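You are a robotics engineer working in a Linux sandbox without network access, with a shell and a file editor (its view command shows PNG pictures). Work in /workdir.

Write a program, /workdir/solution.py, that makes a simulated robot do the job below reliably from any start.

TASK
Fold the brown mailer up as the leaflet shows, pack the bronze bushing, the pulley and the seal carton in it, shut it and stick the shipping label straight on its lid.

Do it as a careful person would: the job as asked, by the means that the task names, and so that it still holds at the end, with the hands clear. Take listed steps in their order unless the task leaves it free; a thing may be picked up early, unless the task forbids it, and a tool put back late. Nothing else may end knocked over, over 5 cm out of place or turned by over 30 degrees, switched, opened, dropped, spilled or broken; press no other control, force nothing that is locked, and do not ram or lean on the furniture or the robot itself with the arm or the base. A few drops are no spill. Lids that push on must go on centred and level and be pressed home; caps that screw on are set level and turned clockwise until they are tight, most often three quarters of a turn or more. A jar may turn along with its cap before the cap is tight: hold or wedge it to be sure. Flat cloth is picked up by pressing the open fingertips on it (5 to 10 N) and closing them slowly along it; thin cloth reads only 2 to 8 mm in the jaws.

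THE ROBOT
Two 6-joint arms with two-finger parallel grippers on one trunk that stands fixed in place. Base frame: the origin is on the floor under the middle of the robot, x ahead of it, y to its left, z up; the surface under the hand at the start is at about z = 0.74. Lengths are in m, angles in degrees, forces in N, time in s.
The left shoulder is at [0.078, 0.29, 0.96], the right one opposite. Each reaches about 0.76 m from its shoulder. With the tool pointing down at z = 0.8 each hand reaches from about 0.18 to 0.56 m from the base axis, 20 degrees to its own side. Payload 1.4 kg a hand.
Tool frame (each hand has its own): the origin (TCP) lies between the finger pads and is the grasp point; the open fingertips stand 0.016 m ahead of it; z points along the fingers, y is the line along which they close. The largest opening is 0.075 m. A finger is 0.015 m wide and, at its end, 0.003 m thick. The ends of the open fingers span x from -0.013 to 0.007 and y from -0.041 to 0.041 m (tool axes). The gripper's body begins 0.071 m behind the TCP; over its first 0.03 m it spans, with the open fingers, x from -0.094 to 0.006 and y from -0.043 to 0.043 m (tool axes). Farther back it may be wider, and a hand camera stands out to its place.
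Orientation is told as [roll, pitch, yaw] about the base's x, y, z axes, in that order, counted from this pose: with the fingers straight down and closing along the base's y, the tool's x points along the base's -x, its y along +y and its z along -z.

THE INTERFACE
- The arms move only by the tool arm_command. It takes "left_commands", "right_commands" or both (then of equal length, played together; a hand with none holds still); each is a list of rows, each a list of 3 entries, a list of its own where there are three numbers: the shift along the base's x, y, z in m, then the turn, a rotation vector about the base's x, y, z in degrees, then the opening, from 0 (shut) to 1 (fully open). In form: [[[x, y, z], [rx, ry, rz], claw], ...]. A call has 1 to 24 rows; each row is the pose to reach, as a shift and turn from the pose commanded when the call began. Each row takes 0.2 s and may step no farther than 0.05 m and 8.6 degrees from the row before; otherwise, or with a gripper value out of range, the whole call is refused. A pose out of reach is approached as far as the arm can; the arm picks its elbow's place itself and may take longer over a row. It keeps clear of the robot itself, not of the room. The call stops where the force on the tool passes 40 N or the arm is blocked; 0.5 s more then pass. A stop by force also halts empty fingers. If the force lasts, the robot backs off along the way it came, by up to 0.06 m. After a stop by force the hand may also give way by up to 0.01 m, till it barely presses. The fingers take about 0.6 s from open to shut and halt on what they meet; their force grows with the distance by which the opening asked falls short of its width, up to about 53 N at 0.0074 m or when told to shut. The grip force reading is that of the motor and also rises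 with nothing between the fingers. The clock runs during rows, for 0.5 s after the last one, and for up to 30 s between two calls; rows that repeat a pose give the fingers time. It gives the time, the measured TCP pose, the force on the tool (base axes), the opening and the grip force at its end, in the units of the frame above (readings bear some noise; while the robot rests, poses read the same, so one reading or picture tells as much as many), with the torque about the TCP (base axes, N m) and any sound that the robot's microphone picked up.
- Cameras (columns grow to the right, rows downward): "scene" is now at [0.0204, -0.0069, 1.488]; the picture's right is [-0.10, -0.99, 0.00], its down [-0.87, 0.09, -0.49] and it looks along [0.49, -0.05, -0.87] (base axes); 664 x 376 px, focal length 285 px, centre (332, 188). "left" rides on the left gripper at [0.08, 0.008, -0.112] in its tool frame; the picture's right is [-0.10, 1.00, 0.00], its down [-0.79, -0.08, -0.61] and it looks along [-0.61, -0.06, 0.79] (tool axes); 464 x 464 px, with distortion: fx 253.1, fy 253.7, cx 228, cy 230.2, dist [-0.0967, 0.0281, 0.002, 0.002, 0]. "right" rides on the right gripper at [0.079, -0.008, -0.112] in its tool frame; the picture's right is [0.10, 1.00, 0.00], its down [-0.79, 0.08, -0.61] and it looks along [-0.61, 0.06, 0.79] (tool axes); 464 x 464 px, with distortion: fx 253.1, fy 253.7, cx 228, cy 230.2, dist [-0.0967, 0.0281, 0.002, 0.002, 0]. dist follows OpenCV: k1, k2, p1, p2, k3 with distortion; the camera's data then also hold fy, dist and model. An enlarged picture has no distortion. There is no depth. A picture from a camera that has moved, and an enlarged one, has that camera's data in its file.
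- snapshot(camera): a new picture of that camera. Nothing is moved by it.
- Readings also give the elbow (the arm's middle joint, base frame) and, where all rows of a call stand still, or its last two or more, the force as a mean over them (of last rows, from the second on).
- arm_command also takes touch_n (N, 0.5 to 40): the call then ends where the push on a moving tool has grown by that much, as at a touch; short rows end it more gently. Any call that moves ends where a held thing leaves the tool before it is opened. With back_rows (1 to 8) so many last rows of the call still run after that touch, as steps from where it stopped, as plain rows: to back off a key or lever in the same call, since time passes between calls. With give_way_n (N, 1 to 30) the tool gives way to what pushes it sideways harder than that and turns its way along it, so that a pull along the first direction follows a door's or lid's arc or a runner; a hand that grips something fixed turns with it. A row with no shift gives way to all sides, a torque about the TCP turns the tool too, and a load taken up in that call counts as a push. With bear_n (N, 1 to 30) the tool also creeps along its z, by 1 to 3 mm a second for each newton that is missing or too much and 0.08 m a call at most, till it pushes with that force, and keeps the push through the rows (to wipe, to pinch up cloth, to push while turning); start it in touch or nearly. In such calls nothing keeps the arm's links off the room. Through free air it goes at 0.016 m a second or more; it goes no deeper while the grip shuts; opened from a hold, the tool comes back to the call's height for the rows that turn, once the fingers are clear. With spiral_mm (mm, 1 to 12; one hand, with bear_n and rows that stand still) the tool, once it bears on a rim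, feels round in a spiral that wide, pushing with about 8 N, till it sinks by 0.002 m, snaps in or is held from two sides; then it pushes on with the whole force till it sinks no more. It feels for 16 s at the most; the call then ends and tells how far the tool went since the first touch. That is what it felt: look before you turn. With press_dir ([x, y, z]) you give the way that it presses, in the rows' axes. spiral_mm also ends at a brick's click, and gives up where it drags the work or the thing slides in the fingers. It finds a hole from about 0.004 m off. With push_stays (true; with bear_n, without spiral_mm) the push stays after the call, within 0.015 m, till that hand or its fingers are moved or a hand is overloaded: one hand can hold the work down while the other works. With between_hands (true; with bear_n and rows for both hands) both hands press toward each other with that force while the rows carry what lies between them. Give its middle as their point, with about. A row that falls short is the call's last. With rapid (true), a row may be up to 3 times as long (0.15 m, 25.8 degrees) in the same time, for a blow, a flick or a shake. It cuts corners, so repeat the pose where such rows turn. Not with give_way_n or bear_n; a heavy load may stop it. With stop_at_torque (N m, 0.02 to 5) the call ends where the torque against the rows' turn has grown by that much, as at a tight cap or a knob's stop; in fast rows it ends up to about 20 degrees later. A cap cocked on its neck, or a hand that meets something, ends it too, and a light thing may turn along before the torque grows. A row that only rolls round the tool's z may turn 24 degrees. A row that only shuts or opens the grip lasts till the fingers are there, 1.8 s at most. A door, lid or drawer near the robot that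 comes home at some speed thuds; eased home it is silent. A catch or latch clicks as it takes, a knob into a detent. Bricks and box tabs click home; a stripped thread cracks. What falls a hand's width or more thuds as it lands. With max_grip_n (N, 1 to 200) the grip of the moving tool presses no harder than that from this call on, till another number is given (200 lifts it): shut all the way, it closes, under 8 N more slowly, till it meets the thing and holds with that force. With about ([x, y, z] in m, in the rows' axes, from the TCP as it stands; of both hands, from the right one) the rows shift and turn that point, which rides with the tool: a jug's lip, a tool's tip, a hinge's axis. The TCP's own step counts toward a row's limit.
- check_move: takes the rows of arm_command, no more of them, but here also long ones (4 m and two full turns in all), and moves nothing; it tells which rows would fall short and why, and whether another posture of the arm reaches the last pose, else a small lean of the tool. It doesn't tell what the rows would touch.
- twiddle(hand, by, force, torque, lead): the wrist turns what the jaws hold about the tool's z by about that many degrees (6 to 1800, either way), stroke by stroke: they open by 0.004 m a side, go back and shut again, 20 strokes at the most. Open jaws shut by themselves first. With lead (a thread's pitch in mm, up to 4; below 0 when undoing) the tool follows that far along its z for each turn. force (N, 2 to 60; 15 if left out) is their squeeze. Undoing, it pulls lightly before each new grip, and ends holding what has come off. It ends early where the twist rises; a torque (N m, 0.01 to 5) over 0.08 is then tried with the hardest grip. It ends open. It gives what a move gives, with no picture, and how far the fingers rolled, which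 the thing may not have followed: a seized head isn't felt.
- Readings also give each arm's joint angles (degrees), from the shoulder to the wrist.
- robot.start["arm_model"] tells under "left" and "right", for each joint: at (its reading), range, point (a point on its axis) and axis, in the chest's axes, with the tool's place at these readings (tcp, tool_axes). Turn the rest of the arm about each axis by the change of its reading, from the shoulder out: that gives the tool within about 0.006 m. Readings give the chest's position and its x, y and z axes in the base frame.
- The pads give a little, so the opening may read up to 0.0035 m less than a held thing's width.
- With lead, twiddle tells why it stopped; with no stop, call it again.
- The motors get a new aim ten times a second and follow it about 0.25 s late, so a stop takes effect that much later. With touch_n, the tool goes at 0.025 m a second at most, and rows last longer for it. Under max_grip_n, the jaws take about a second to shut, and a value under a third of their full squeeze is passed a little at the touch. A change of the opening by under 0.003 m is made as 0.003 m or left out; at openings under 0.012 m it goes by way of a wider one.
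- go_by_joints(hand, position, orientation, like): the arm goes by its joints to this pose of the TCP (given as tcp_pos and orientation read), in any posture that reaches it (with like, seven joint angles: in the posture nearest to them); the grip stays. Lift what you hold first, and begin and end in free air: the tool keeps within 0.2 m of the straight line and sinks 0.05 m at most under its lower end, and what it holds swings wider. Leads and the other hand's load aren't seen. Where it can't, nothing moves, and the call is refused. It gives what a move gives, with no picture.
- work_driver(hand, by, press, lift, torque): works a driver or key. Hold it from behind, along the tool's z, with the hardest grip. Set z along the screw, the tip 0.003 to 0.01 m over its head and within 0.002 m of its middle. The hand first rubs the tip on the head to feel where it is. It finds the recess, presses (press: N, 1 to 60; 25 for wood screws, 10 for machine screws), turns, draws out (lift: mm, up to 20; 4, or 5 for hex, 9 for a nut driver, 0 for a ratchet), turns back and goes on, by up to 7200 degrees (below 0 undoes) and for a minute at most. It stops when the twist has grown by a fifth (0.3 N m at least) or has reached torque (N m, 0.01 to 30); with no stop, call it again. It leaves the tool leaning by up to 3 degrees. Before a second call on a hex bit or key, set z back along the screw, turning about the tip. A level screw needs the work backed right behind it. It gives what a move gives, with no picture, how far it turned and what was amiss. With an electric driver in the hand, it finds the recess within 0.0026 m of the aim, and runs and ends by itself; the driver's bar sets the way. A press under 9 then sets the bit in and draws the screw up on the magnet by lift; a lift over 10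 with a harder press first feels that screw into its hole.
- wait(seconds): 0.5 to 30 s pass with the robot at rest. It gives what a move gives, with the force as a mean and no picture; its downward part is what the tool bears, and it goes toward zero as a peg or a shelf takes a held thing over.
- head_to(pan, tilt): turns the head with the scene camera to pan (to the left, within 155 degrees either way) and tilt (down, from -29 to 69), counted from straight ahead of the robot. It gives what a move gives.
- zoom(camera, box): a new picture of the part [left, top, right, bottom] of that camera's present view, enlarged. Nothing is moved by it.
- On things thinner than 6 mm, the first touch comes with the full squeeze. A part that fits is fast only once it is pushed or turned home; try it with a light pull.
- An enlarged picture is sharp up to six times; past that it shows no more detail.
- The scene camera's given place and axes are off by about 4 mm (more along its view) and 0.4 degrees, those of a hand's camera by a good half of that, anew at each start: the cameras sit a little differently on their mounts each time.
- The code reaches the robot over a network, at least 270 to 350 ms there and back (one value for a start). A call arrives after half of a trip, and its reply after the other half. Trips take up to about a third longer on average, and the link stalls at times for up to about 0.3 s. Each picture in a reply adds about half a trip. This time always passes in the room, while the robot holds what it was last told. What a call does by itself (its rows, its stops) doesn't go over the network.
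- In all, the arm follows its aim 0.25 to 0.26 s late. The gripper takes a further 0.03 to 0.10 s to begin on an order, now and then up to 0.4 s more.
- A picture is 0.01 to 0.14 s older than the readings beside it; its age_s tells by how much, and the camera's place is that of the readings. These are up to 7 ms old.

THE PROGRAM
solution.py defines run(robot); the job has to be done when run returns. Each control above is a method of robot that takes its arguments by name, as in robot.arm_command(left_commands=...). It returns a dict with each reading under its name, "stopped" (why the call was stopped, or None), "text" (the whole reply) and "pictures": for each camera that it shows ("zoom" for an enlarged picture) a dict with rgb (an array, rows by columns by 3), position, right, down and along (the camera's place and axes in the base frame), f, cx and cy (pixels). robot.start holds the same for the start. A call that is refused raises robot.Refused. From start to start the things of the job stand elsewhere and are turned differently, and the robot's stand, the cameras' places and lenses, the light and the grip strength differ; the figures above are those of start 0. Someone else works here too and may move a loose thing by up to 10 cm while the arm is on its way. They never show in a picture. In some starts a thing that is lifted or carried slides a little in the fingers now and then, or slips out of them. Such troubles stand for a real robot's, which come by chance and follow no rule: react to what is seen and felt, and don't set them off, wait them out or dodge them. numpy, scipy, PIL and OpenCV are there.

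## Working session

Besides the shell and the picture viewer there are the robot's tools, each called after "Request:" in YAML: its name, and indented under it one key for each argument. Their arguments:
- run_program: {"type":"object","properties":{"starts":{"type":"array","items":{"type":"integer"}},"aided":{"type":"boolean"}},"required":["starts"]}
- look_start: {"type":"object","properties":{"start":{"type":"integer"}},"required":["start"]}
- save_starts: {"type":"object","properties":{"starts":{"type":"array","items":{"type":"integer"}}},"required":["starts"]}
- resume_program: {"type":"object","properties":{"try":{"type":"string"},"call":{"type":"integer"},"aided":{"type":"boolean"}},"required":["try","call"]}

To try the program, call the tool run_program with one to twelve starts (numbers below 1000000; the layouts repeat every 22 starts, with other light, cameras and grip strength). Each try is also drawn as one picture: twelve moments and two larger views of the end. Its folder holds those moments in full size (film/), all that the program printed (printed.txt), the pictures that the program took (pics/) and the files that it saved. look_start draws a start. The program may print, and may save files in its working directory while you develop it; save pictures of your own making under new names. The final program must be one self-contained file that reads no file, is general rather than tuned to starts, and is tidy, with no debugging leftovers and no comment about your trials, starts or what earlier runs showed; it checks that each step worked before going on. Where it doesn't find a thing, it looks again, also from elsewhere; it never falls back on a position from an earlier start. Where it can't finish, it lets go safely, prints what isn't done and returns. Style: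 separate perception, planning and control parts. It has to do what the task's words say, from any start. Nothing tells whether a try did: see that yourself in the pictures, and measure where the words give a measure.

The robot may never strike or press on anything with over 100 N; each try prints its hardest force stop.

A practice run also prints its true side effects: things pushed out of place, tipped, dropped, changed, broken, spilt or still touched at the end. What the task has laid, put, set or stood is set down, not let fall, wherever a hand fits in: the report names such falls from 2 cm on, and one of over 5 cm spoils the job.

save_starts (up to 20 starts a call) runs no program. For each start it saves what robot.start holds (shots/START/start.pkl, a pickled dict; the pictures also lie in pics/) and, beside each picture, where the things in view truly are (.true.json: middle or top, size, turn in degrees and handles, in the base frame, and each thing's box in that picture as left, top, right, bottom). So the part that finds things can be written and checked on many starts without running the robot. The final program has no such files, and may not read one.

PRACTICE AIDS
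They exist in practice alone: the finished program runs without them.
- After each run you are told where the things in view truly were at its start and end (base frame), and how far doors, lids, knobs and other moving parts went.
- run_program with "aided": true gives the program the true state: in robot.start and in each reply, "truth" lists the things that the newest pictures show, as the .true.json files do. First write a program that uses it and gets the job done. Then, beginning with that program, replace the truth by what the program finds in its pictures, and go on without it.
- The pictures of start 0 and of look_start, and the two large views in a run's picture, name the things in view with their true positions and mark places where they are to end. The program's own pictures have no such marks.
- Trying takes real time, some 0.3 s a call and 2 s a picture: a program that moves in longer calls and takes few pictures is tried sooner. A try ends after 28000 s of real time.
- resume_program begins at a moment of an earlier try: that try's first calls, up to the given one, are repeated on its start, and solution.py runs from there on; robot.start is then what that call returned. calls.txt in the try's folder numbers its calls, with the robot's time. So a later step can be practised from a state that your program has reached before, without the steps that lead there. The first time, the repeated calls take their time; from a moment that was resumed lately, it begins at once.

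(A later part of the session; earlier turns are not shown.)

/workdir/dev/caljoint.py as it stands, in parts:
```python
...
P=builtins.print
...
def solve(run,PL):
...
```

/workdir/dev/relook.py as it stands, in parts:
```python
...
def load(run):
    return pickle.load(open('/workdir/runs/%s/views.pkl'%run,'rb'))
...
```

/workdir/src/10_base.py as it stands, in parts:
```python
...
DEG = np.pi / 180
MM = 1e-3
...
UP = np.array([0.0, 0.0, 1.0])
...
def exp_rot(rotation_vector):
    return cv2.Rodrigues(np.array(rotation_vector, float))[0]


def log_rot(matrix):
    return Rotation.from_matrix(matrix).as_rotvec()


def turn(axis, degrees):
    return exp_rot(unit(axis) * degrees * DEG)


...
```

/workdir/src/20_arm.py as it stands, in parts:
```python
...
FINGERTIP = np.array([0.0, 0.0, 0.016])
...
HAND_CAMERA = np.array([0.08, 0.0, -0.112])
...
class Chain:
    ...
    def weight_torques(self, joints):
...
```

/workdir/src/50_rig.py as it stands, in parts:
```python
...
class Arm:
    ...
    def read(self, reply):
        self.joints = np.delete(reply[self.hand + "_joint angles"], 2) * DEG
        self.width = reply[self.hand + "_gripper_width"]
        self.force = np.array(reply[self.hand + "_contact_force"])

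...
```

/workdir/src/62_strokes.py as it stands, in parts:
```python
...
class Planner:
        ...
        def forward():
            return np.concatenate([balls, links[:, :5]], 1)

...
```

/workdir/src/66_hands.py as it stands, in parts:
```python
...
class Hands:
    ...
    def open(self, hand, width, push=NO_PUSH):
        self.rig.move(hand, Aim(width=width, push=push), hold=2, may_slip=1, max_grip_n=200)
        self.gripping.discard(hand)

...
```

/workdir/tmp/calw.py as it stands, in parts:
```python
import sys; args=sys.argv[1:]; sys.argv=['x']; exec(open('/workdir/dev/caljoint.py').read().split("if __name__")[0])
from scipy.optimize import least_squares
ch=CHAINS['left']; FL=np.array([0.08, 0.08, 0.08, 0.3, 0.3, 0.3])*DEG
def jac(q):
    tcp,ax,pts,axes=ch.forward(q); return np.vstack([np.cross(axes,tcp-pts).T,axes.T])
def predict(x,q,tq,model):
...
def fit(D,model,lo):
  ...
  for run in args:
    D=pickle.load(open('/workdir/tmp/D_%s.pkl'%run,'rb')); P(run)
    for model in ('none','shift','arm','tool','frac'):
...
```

```bash
cd /workdir && cat > tmp/calx.py <<'EOF'
import sys; A_=sys.argv[1:]; exec(open('/workdir/tmp/calw.py').read().split("if __name__")[0].replace("split(\"","split(\"if __name__\")[0])#") if 0 else open('/workdir/tmp/calw.py').read().rsplit("if __name__",1)[0])
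for run in A_:
    D=pickle.load(open('/workdir/tmp/D_%s.pkl'%run,'rb')); x,r,_=fit(D,'shift',62); P(run,np.round(x[:9],1).tolist())
    for q,tcp,ax,dp,dr in sorted(D,key=lambda d:d[0][2])[:19]:
        p,A=predict(x,q,ch.weight_torques(q),'shift'); At=turn(UP,x[23])@exp_rot(dr)@ax; c=np.array([.45,0,0]); pt=c+turn(UP,x[23])@(tcp+dp-c)+np.r_[x[24:26],0]*MM
        cam=HAND_CAMERA; A2=At@exp_rot(-x[12:15]*DEG); pt=pt+At@cam-A2@(cam+x[9:12]*MM)
        F=turn(UP,-q[0]/DEG); qt=ch.solve(pt+A2@FINGERTIP,A2); e=x[:6]*DEG+(FL+x[15:21]*DEG)*ch.weight_torques(q); qm=ch.solve(p+A@FINGERTIP,A)
        P('  ',np.round(q/DEG).astype(int).tolist(),'res base',np.round((pt-p)*1e3).astype(int).tolist(),'rot arm',np.round(F.T@log_rot(A2@A.T)/DEG,1).tolist(),'dq',np.round((qt-q-e)/DEG,1).tolist(),'model',np.round((qm-q-e)/DEG,1).tolist())
EOF
python3 tmp/calx.py 113_start21 113_start31
```

```text
113_start21 [-0.0, 0.1, -0.1, 4.2, -0.7, -1.6, 17.3, 1.7, -3.7]
   [52, 72, 23, 82, 118, -11] res base [-22, -10, -5] rot arm [-0.5, 0.2, -1.6] dq [1.0, 0.6, 0.6, -1.4, -0.5, -0.7] model [-1.6, nan, nan, nan, 0.0, -1.8]
   [52, 60, 33, 80, 96, -17] res base [-10, -3, -1] rot arm [-0.1, 0.2, -0.4] dq [-0.6, 4.0, -6.5, 2.6, -0.2, -1.0] model [-1.6, 9.2, -17.3, 8.0, -0.1, -1.7]
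   [65, 59, 34, 76, 100, 108] res base [-1, 0, -3] rot arm [0.6, 0.2, -0.1] dq [-1.5, 3.2, -4.7, 1.4, 0.4, -1.6] model [-1.8, 3.5, -5.8, 2.1, -0.2, -1.8]
   [37, 57, 35, 73, 75, 98] res base [-15, -7, -2] rot arm [-0.1, 0.0, -0.9] dq [0.3, 3.5, -5.6, 2.2, -0.2, -0.6] model [-1.3, nan, nan, nan, -0.2, -1.3]
   [25, 61, 35, 72, 54, 86] res base [-20, -13, -2] rot arm [-0.3, 0.4, -1.6] dq [1.2, 4.4, -7.2, 3.4, -0.3, -0.4] model [-1.0, nan, nan, nan, -0.1, -1.2]
   [55, 56, 38, 63, 129, -109] res base [0, 0, -1] rot arm [0.3, -0.1, 0.1] dq [-1.6, 3.4, -5.1, 0.4, -0.2, -2.0] model [-1.7, 3.7, -6.1, 1.2, -0.5, -2.0]
   [37, 59, 39, 80, 77, -22] res base [-11, -6, -1] rot arm [-0.0, 0.2, -0.8] dq [0.1, 4.8, -8.2, 3.8, -0.0, -0.7] model [-1.3, 9.4, -17.5, 8.4, 0.1, -1.4]
   [40, 54, 40, 73, 59, 53] res base [-12, -5, -1] rot arm [0.2, 0.2, -0.9] dq [-0.0, 4.9, -8.3, 4.2, 0.0, -1.1] model [-1.4, 8.3, -15.0, 7.6, -0.2, -1.6]
   [49, 48, 41, 76, 111, -98] res base [-1, 1, 0] rot arm [0.2, 0.0, 0.4] dq [-1.6, 4.2, -6.7, 2.1, -0.0, -1.3] model [-1.7, 4.4, -7.2, 2.2, -0.3, -1.7]
   [35, 49, 44, 70, 98, -98] res base [-4, -3, 1] rot arm [-0.2, -0.0, -0.2] dq [-0.8, 5.5, -9.6, 3.9, -0.4, -0.9] model [-1.3, 6.1, -10.4, 4.1, -0.3, -1.3]
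   [58, 60, 45, 50, 92, 104] res base [3, 2, -2] rot arm [0.2, 0.1, 0.2] dq [-1.9, 3.7, -6.0, 2.3, -0.4, -1.7] model [-1.7, 3.7, -6.2, 2.5, -0.6, -1.5]
   [71, 63, 47, 62, 139, -34] res base [-1, 1, -4] rot arm [0.3, 0.3, -0.1] dq [-1.8, 1.0, -0.0, -2.8, 0.2, -2.8] model [-1.9, 0.9, -0.8, -2.2, -0.1, -2.8]
   [44, 53, 53, 73, 83, 33] res base [1, 0, 0] rot arm [0.1, -0.3, 0.3] dq [-1.6, 4.0, -6.6, 2.5, 0.2, -1.3] model [-1.6, 4.3, -7.2, 3.1, 0.1, -1.6]
   [38, 42, 56, 82, 89, -14] res base [-1, -2, 0] rot arm [-0.2, -0.4, 0.2] dq [-1.3, 3.8, -5.8, 1.7, -0.1, -1.1] model [-1.5, 4.2, -6.5, 2.3, 0.1, -1.5]
   [34, 47, 56, 52, 46, 95] res base [1, 2, 1] rot arm [-0.0, -0.2, 0.3] dq [-1.5, 4.4, -7.3, 3.9, -0.4, -1.6] model [-1.3, 5.2, -8.6, 4.6, -0.4, -1.7]
   [53, 47, 56, 65, 101, 29] res base [-2, -1, 0] rot arm [0.2, -0.1, -0.1] dq [-1.4, 2.6, -3.8, 0.8, 0.0, -1.6] model [-1.7, 3.0, -4.4, 1.2, -0.2, -1.8]
   [31, 55, 58, 35, 79, -86] res base [-1, 0, 2] rot arm [-0.2, 0.1, -0.2] dq [-1.1, 4.8, -8.7, 4.2, -0.8, -1.1] model [-1.1, 4.9, -8.4, 3.7, -0.5, -1.0]
   [41, 49, 59, 56, 104, -46] res base [1, 2, 1] rot arm [-0.2, -0.1, 0.3] dq [-1.7, 3.6, -6.0, 2.0, -0.5, -1.4] model [-1.5, 3.8, -6.1, 1.9, -0.3, -1.5]
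   [71, 55, 59, 79, 133, 9] res base [0, 1, -3] rot arm [0.4, -0.1, 0.4] dq [-2.1, 1.1, -0.4, -2.1, 0.9, -2.0] model [-2.1, 0.8, -0.8, -1.9, 0.6, -2.7]
113_start31 [0.5, -0.3, -0.1, 4.2, 2.7, -3.9, 17.1, -6.1, -3.8]
   [37, 69, 30, 81, 90, -60] res base [-16, -1, 1] rot arm [-0.3, 0.3, -0.5] dq [0.4, nan, nan, nan, -0.3, -0.1] model [-0.6, nan, nan, nan, 0.0, -0.6]
   [48, 71, 31, 76, 116, -101] res base [-14, 1, 0] rot arm [-0.2, 0.3, -0.2] dq [0.1, 7.4, -13.9, 6.8, -0.2, -0.1] model [-0.9, nan, nan, nan, 0.0, -1.1]
   [29, 70, 34, 82, 71, 35] res base [-13, 2, 1] rot arm [-0.3, 0.1, -0.1] dq [0.1, 4.7, -8.6, 4.0, -0.3, -0.1] model [-0.3, nan, nan, nan, 0.1, -0.4]
   [51, 62, 34, 80, 93, 111] res base [-12, 2, 0] rot arm [-0.1, 0.0, -0.1] dq [-0.3, 4.4, -7.7, 3.2, -0.1, -0.4] model [-1.1, nan, nan, nan, 0.0, -1.1]
   [44, 64, 42, 80, 107, 7] res base [-8, 2, 0] rot arm [-0.2, -0.1, 0.2] dq [-0.5, 4.8, -8.8, 3.7, -0.2, -0.3] model [-0.9, 12.0, -23.0, 10.7, 0.1, -0.9]
   [44, 49, 51, 78, 117, -102] res base [-1, 1, 1] rot arm [0.2, 0.0, 0.4] dq [-0.9, 6.2, -10.5, 4.1, 0.2, -0.6] model [-0.9, 6.3, -10.7, 3.9, 0.0, -1.0]
   [34, 44, 51, 82, 61, 104] res base [-4, 0, 1] rot arm [0.1, -0.1, -0.1] dq [-0.3, 5.6, -9.4, 3.8, 0.1, -0.4] model [-0.6, 6.9, -11.5, 4.8, 0.0, -0.6]
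   [51, 47, 61, 56, 90, 103] res base [-1, 1, -1] rot arm [0.2, -0.1, 0.1] dq [-1.1, 4.2, -6.6, 2.2, -0.0, -1.0] model [-1.1, 4.9, -7.9, 2.9, -0.2, -1.1]
   [21, 52, 62, 83, 68, -62] res base [-1, 0, 2] rot arm [0.1, -0.0, -0.1] dq [0.0, 5.5, -9.9, 4.4, 0.1, -0.1] model [-0.1, 5.9, -10.1, 4.2, 0.0, -0.1]
   [58, 50, 67, 81, 106, 65] res base [1, 1, -1] rot arm [0.2, 0.0, 0.4] dq [-1.6, 4.0, -6.3, 2.0, 0.6, -1.1] model [-1.4, 4.0, -6.6, 2.1, 0.5, -1.4]
   [27, 59, 68, 48, 42, 26] res base [-3, 0, 2] rot arm [0.1, 0.1, -0.2] dq [-0.1, 4.7, -9.0, 4.6, 0.1, -0.4] model [-0.3, 5.3, -9.7, 4.6, -0.0, -0.4]
   [31, 52, 68, 67, 79, 88] res base [1, 1, 1] rot arm [0.5, -0.3, 0.3] dq [-0.5, 4.7, -8.4, 3.3, 0.5, -0.1] model [-0.5, 5.2, -8.9, 3.8, 0.1, -0.5]
   [71, 52, 69, 67, 137, -44] res base [-1, 1, -2] rot arm [0.2, 0.1, 0.3] dq [-1.7, 2.9, -4.2, -0.3, 0.5, -2.1] model [-1.8, 2.6, -4.0, -0.6, 0.4, -2.7]
   [44, 33, 73, 82, 81, 6] res base [1, 0, -1] rot arm [0.0, 0.0, 0.4] dq [-1.2, 4.4, -6.0, 1.7, 0.2, -0.8] model [-1.1, 4.4, -6.2, 1.9, 0.2, -1.0]
   [35, 41, 73, 48, 56, 99] res base [1, 1, 1] rot arm [0.1, 0.0, 0.2] dq [-0.8, 4.6, -7.4, 3.1, -0.0, -0.7] model [-0.6, 4.8, -7.4, 3.0, -0.1, -0.7]
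   [23, 36, 75, 60, 88, -103] res base [0, 1, 3] rot arm [0.1, -0.3, 0.2] dq [-0.2, 4.5, -7.0, 2.3, 0.1, -0.0] model [-0.2, 4.7, -6.9, 2.2, -0.0, -0.2]
   [12, 43, 76, 77, 43, 43] res base [1, 0, 2] rot arm [0.0, -0.3, 0.1] dq [0.3, 4.3, -7.3, 2.2, -0.1, 0.6] model [0.3, 4.6, -7.3, 2.4, -0.1, 0.4]
   [67, 35, 80, 52, 109, 111] res base [-2, 0, -4] rot arm [0.2, 0.3, -0.1] dq [-1.4, 3.2, -3.4, -0.1, 0.1, -1.6] model [-1.7, 2.9, -3.9, 0.2, -0.2, -1.9]
   [58, 25, 82, 74, 103, -12] res base [0, 0, 0] rot arm [-0.1, -0.1, 0.3] dq [-1.8, 3.3, -4.1, 0.3, 0.0, -1.5] model [-1.7, 3.3, -4.0, 0.2, 0.1, -1.7]
```

```bash
cd /workdir && cat > tmp/caly.py <<'EOF'
import sys; A_=sys.argv[1:]; exec(open('/workdir/tmp/calw.py').read().rsplit("if __name__",1)[0])
_p=predict
def predict(x,q,tq,model):
    e=x[:6]*DEG+(FL+x[15:21]*DEG)*tq; s=x[6:9]*MM
    if model=='shift': return _p(x,q,tq,model)
    if model.startswith('dls'):
        J=jac(q+e*('t' in model))*np.r_[1,1,1,[np.exp(x[22])*.3]*3][:,None]
        return ch.forward(q+e+J.T@np.linalg.solve(J@J.T+(x[21]*.01)**2*np.eye(6),np.r_[s,0,0,0]))[:2]
    if model=='clip':
        d=np.linalg.solve(jac(q),np.r_[s,0,0,0]); c=1/(1+(np.linalg.norm(d)/DEG/(20*abs(x[21])+1))**(2+2*abs(x[22]))); return ch.forward(q+e+c*d)[:2]
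    if model=='fade':
        d=np.linalg.solve(jac(q),np.r_[s,0,0,0]); c=1/(1+(np.linalg.norm(d)/DEG/(20*abs(x[21])+1))**(4+4*abs(x[22]))); p,A=ch.forward(q+e)[:2]; return p+c*s,A
for run in A_:
    D=pickle.load(open('/workdir/tmp/D_%s.pkl'%run,'rb')); P(run); low=np.array([d[0][2]<52*DEG for d in D])
    for model in ('shift','dls','dlst','clip','fade'):
        x,r,_=fit(D,model,0); f=lambda r:np.round(np.sqrt((r**2).mean(0))*[1,1,1,.2,.2,.2],2).tolist()
        P('  ',model,f(r[~low]),'low',f(r[low]),'offs',np.round(x[:6],1).tolist(),'s',np.round(x[6:9]).tolist(),np.round(x[21:23],2).tolist())
EOF
python3 tmp/caly.py 113_start21 113_start31
```

```text
113_start21
   shift [1.58, 1.6, 1.64, 0.19, 0.14, 0.26] low [8.68, 5.11, 1.62, 0.21, 0.25, 0.73] offs [0.2, -0.5, -0.1, 5.0, -0.6, -1.5] s [16.0, 3.0, -8.0] [0.0, -0.0]
   dls [1.37, 1.57, 1.74, 0.22, 0.15, 0.3] low [6.28, 6.53, 1.95, 0.22, 0.26, 0.7] offs [1.0, -0.8, 0.6, 4.5, -0.3, -1.4] s [28.0, 6.0, -7.0] [0.68, 0.89]
   dlst [1.4, 1.54, 1.84, 0.21, 0.15, 0.27] low [6.2, 6.49, 2.04, 0.23, 0.25, 0.72] offs [1.0, -0.5, 0.7, 4.1, -0.6, -1.3] s [28.0, 4.0, -5.0] [1.07, 1.24]
   clip [1.28, 1.14, 1.66, 0.17, 0.15, 0.28] low [1.8, 2.11, 1.72, 0.24, 0.31, 0.72] offs [0.5, 0.6, 0.6, 3.4, -0.5, -1.6] s [21.0, 5.0, 1.0] [-0.79, 2.86]
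   fade [1.21, 1.19, 1.58, 0.17, 0.14, 0.26] low [2.05, 2.07, 1.51, 0.21, 0.27, 0.74] offs [0.6, 0.6, 0.4, 3.5, -0.6, -1.5] s [22.0, 6.0, 1.0] [0.82, 0.81]
113_start31
   shift [1.33, 1.12, 1.39, 0.16, 0.18, 0.22] low [7.6, 1.22, 0.87, 0.13, 0.27, 0.25] offs [0.7, 0.3, -1.3, 4.9, 2.7, -3.7] s [15.0, -3.0, -4.0] [0.0, -0.0]
   dls [0.92, 0.86, 1.38, 0.15, 0.15, 0.22] low [3.89, 3.83, 1.21, 0.14, 0.28, 0.25] offs [0.4, -0.4, -0.2, 4.4, 2.7, -3.7] s [18.0, -10.0, -5.0] [1.84, 1.19]
   dlst [0.91, 0.86, 1.4, 0.16, 0.17, 0.22] low [3.99, 3.82, 1.22, 0.13, 0.27, 0.25] offs [0.4, -0.3, -0.3, 4.4, 2.7, -3.7] s [17.0, -10.0, -5.0] [1.44, 0.92]
   clip [0.83, 0.79, 1.39, 0.14, 0.15, 0.21] low [0.62, 1.25, 1.18, 0.17, 0.27, 0.25] offs [0.6, -0.2, -0.1, 3.9, 2.8, -3.9] s [14.0, -2.0, -2.0] [0.54, 2.01]
   fade [0.79, 0.8, 1.36, 0.15, 0.15, 0.21] low [0.59, 1.19, 1.05, 0.14, 0.22, 0.25] offs [0.6, -0.1, -0.2, 3.9, 2.7, -3.9] s [14.0, -2.0, -2.0] [0.49, -0.84]
```

```bash
cd /workdir && cat src/62_strokes.py
```

```text
# ======================================================================================
# Planning: attitudes and ways of the hands
# ======================================================================================


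class Touch(NamedTuple):
    """A waypoint of a stroke of the shut fingertips, which leaves the tool's attitude to the planner."""
    place: np.ndarray
    mailers: list  # the shapes that the mailer may have by then
    toward: np.ndarray = NO_PUSH  # the way in which the fingertips face the card
    force: float = 0.0
    back: float = 0.0  # how far the tool is drawn back along its length
    attitudes: np.ndarray = None  # the only tool axes allowed


def sample_attitudes(count=110, steepest=72):
    """Tool axes spread evenly over all leans and rolls."""
    leans = np.degrees(np.arccos(np.linspace(1, cos(steepest), count)))
    return np.array([
        leaning((cos(137.5 * n), sin(137.5 * n)), lean, (cos(roll), sin(roll)))
        for n, lean in enumerate(leans) for roll in range(0, 360, 18)
    ])


ATTITUDES = sample_attitudes()
NEARBY_TURNS = Rotation.from_rotvec(np.random.default_rng(0).normal(0, 5 * DEG, (200, 3))).as_matrix()


def tips_for(touch, axes):
    """The fingertips' middle when their leading corner is at a touch's place."""
    lead = np.tanh(3 * touch.toward @ axes)
    corner = np.stack([1.5 + 5.5 * lead[..., 0], 3 * lead[..., 1], np.full(lead.shape[:-1], touch.back / MM)], -1) * MM
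    return touch.place - (axes @ corner[..., None])[..., 0]


def shortfall(room, scale):
    """A cost that grows with the room that is missing, at the worst place and at all of them."""
    missing = (np.minimum(room, 0) / scale) ** 2
    return 0.7 * missing.max(-1) + 0.3 * missing.sum(-1)


def padded(balls):
    """Balls of an arm, grown by their share of the gap that the two arms keep."""
    return np.concatenate([balls[..., :3], balls[..., 3:] + np.minimum(1.4 * balls[..., 3:], 0.02)], -1)


def strain(chain, joints, push):
    """The cost of a push: the soft joints have to be commanded far beyond their posture."""
    bend = chain.push_torques(joints, push) / SERVO_STIFFNESS
    commanded = chain.balls(joints + bend, 0.0)[:-12]
    return ((np.linalg.norm(bend) / (15 * DEG)) ** 2 + shortfall(room_to_body(commanded), 2.5 * MM)
            + (max(4 - chain.margin(joints + bend), 0) / 1.5) ** 2)


def clear_of(aim):
    """Where a hand waits before it takes an aim, and after it."""
    return raised(drawn_back(aim, 0.05), 0.02)._replace(push=NO_PUSH)


def require_room(hand, cost, limit=150):
    if cost > limit:
        raise Failure(f"the {hand} hand has no room for its work")


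class Planner:
    """Finds attitudes and ways that keep an arm within its reach and off everything that it is not to touch."""

    def __init__(self, arms, belief):
        self.arms, self.belief = arms, belief
        self.target = None  # the thing that a hand is to come close to

    def obstacles(self):
        """Balls that fill what stands on the table."""
        balls = [np.zeros(4)]
        for name, sighting in self.belief.things.items():
            if name == LABEL:
                rows = (0.025, 0.05, 0.085) if name == self.target else (-0.02, 0.01, 0.05, 0.085)
                balls += [np.r_[sighting.at((x, y, -0.023)), 0.022 if name == self.target else 0.03] for x in (-0.04, 0, 0.04) for y in rows]
            elif name != self.target and is_inside(self.belief.mailer(), sighting):
                balls += [np.r_[point, 0.0] for point in sighting.at(SHAPES[name] * [0.65, 0.65, 0] + 8 * MM * UP)]
            elif name != self.target:
                balls.append(np.r_[sighting.place, 0.025])
        return np.array(balls)

    def idle(self, hand):
        """The balls of an arm at rest."""
        return self.swept(hand, [rest_aim(hand)])

    def costs(self, hand, tips, axes, width, mailers, others=None, caution=1.0, leeway=0.0):
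        """How bad poses are (under 1: good, over 20: unfit), and their joint readings.

        Caution multiplies the room that the hand keeps behind its fingertips; leeway is more room all round, for each pose.
        """
        arm = self.arms[hand]
        others = self.arms[other(hand)].balls() if others is None else others
        joints = arm.postures(tips, axes)
        margins = arm.chain.margin(joints)
        costs, fit = np.full(len(tips), np.inf), margins > 3
        if not fit.any():
            return costs, joints
        shape = hand_balls(width)
        spare, leeway = caution * np.clip(0.12 * (-shape[:, 2] - 4 * MM), 0, 8 * MM), np.broadcast_to(leeway, len(tips))[:, None]
        costs[fit] = (np.maximum(14 - margins[fit], 0) / 4) ** 2 + 0.5 * (1 + axes[fit, 2, 2])
        balls, links = carried(shape, tips[fit], axes[fit]), arm.chain.link_balls(joints[fit])
        numbers = np.flatnonzero(fit)

        def add(cost):
            """Add to the costs, and drop the poses that have become hopeless."""
            nonlocal numbers, balls, links
            costs[numbers] += cost
            keep = costs[numbers] < 40 + 2 * costs[numbers].min()
            costs[numbers[~keep]] += 1000
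            numbers, balls, links = numbers[keep], balls[keep], links[keep]

        def forward():
            return np.concatenate([balls, links[:, :5]], 1)

        def large():
            return np.concatenate([balls[:, shape[:, 3] > 5 * MM], links], 1)

        add(shortfall(balls[..., 2] - balls[..., 3] - 2 * spare / caution - leeway[numbers] - TABLE_Z, 3 * MM) + shortfall(room_to_body(forward()), 4 * MM)
            + shortfall(self.belief.table.back - 0.01 - large()[..., 0] - large()[..., 3], 5 * MM)
            + shortfall(np.linalg.norm(links[:, 5:, :3] - balls[:, -1:, :3], axis=2) - 0.085, 5 * MM))
        rods = [ends @ np.swapaxes(axes[numbers], 1, 2) + tips[numbers, None] for ends in hand_rods(width)]
        add(np.max([shortfall(-m.pierced(*rods), 1.5 * MM) for m in mailers], 0))
        spares = np.r_[spare, [caution * 8 * MM] * 5] + leeway[numbers]
        add(np.max([shortfall(m.distance(forward()[..., :3]) - forward()[..., 3] - spares, 3 * MM) for m in mailers], 0))
        add(shortfall(gaps(padded(large()), padded(others[others[:, 3] > 5 * MM])), 5 * MM))
        add(shortfall(gaps(forward(), self.obstacles()) - np.maximum(leeway[numbers], 12 * MM), 3 * MM))
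        return costs, joints

    def choose(self, hand, sequences, shapes, others=None, penalties=0.0):
        """The cost and the number of the best of some sequences of aims, at whose stages the mailer has given shapes."""
        worst = np.zeros(len(sequences))
        for aims, mailers in zip(zip(*sequences), shapes):
            tips, axes, widths, _ = map(np.array, zip(*aims))
            costs, joints = self.costs(hand, tips, axes, widths.max(), mailers, others)
            costs += [strain(CHAINS[hand], q, aim.push) if aim.push.any() and cost < 100 else 0 for aim, q, cost in zip(aims, joints, costs)]
            worst = np.maximum(worst, costs)
        return (worst + penalties).min(), int((worst + penalties).argmin())

    def stroke(self, hand, phases, others=None):
        """The aims of the best way through the touches, phase by phase."""
        total, postures, history = np.zeros(1), None, []
        for touch in sum(phases, []):
            axes = ATTITUDES if touch.attitudes is None else touch.attitudes
            tips = tips_for(touch, axes)
            costs, joints = self.costs(hand, tips, axes, 0.0, touch.mailers, others)
            best = np.argsort(costs)[:min(500, (costs < 1000).sum())]
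            if len(best) == 0:
                raise Failure(f"the {hand} hand finds no way to {np.round(touch.place, 3)}")
            steps = np.zeros((1, len(best))) if postures is None else cdist(postures, joints[best]) / DEG
            steps = (steps / 22) ** 2 + (np.maximum(steps - 28, 0) / 4) ** 2
            ways = total[:, None] + steps
            total, postures = ways.min(0) + costs[best], joints[best]
            history.append((axes[best], ways.argmin(0), costs[best], tips[best], touch))
        aims, worst, index = [], 0.0, total.argmin()
        for axes, before, costs, tips, touch in history[::-1]:
            aims.append(Aim(tips[index], axes[index], 0.0, touch.force * touch.toward))
            worst, index = max(worst, costs[index]), before[index]
        require_room(hand, worst)
        return [[aims.pop() for _ in phase] for phase in phases]

    def swept(self, hand, aims):
        """The larger balls that an arm fills on its way through aims."""
        arm = self.arms[hand]
        balls = np.vstack([arm.balls(arm.postures(aim.tip, aim.axes), aim.width) for aim in aims])
        return balls[balls[:, 3] > 5 * MM]

    def hold(self, hand, places, force, mailers, others):
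        """The best way to hold the card down at one of some places while the other arm works."""
        chain, options = CHAINS[hand], []

        def rate(place, axes, count):
            tips = tips_for(Touch(place, None, -UP), axes)
            costs, joints = self.costs(hand, tips, axes, 0.0, mailers, others, 1.8)
            best = np.argsort(costs)[:min(count, (costs < 1000).sum())]
            costs = costs[best] + self.costs(hand, tips[best] - 0.05 * axes[best, :, 2] + 0.02 * UP, axes[best], 0.0, mailers[:1], None, 1.8)[0]
            for cost, index in zip(costs, best):
                options.append((cost + strain(chain, joints[index], -force * UP), place, Aim(tips[index], axes[index], 0.0)))
            options.sort(key=lambda option: option[0])

        for place in places:
            rate(place, ATTITUDES[ATTITUDES[:, 2, 2] < -cos(52)], 30)
        for _, place, aim in options[:4]:
            rate(place, NEARBY_TURNS @ aim.axes, 10)
        require_room(hand, options[0][0] if options else np.inf, 600)
        return options[0][2]

    def route(self, hand, aim, low=False):
        """Aims between which the arm can swing joint by joint from where it is to another aim; with a load, low ones."""
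        arm, mailers = self.arms[hand], [self.belief.mailer(), self.belief.mailer(self.belief.seen)]
        here, width = arm.aim(), max(aim.width or 0.0, arm.width)
        start, goal = arm.row.wanted, arm.joints_for(aim.tip, aim.axes)
        if goal is None:
            raise Failure(f"the {hand} hand cannot reach {np.round(aim.tip, 3)}")

        def rate(joints):
            tips, axes = arm.poses(joints)
            apart = np.minimum(np.linalg.norm(tips - here.tip, axis=1), np.linalg.norm(tips - aim.tip, axis=1))
            costs = self.costs(hand, tips, axes, width, mailers, leeway=np.clip(0.25 * apart, 0.002, 0.03))[0]
            return np.clip(costs - 1.5, 0, 500) + low * np.maximum(tips[:, 2] - max(here.tip[2], aim.tip[2]) - 0.04, 0) / 0.1

        def edge_cost(first, second):
            return rate(np.linspace(first, second, 3 + int(np.abs(second - first).max() / (4 * DEG)))[1:-1]).sum()

        if edge_cost(start, goal) < 0.3:
            return [aim]
        handy = [ready_aim(hand)] + [shifted(end, far) for end in (here, aim) for shifted in (raised, drawn_back) for far in (0.04, 0.08, 0.14)]
        handy = np.array([arm.postures(point.tip, point.axes) for point in handy])
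        random = np.random.default_rng(0)
        scattered = start + random.uniform(size=(200, 1)) * (goal - start) + random.normal(size=(200, 6)) * [18, 20, 22, 22, 22, 12] * DEG
        handy, scattered = (joints[arm.chain.margin(joints) > 6] for joints in (handy, scattered))
        postures = np.vstack([start, goal, handy, scattered[rate(scattered) <= 0.3 * low][:40]])
        tips, axes = arm.poses(postures)
        return [Aim(tips[number], axes[number], aim.width) for number in cheapest_path(postures, edge_cost)[1:-1]] + [aim]


def cheapest_path(postures, edge_cost, patience=150):
    """The numbers of the postures on the best way from the first to the second; edges are rated as they come up."""
    weights = 0.3 + cdist(postures, postures, "chebyshev") / (40 * DEG)
    rated = np.zeros(weights.shape, bool)
    while True:
        before = dijkstra(np.where(rated | (rated.sum() < 2 * patience), weights, np.inf), indices=0, return_predecessors=True)[1]
        path = [1]
        while path[0] != 0:
            path.insert(0, before[path[0]])
        unrated = [(a, b) for a, b in zip(path, path[1:]) if not rated[a, b]]
        if not unrated:
            return path
        for a, b in unrated:
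            weights[a, b] = weights[b, a] = weights[a, b] + edge_cost(postures[a], postures[b])
            rated[a, b] = rated[b, a] = True
```

```bash
cd /workdir && wc -l src/*.py
```

```text
   251 src/10_base.py
   171 src/20_arm.py
   180 src/30_belief.py
   199 src/35_edges.py
   171 src/37_shape.py
   120 src/40_things.py
   289 src/50_rig.py
   148 src/55_eyes.py
   206 src/60_plans.py
   235 src/62_strokes.py
   551 src/64_folds.py
   132 src/66_hands.py
   631 src/70_steps.py
  3284 total
```

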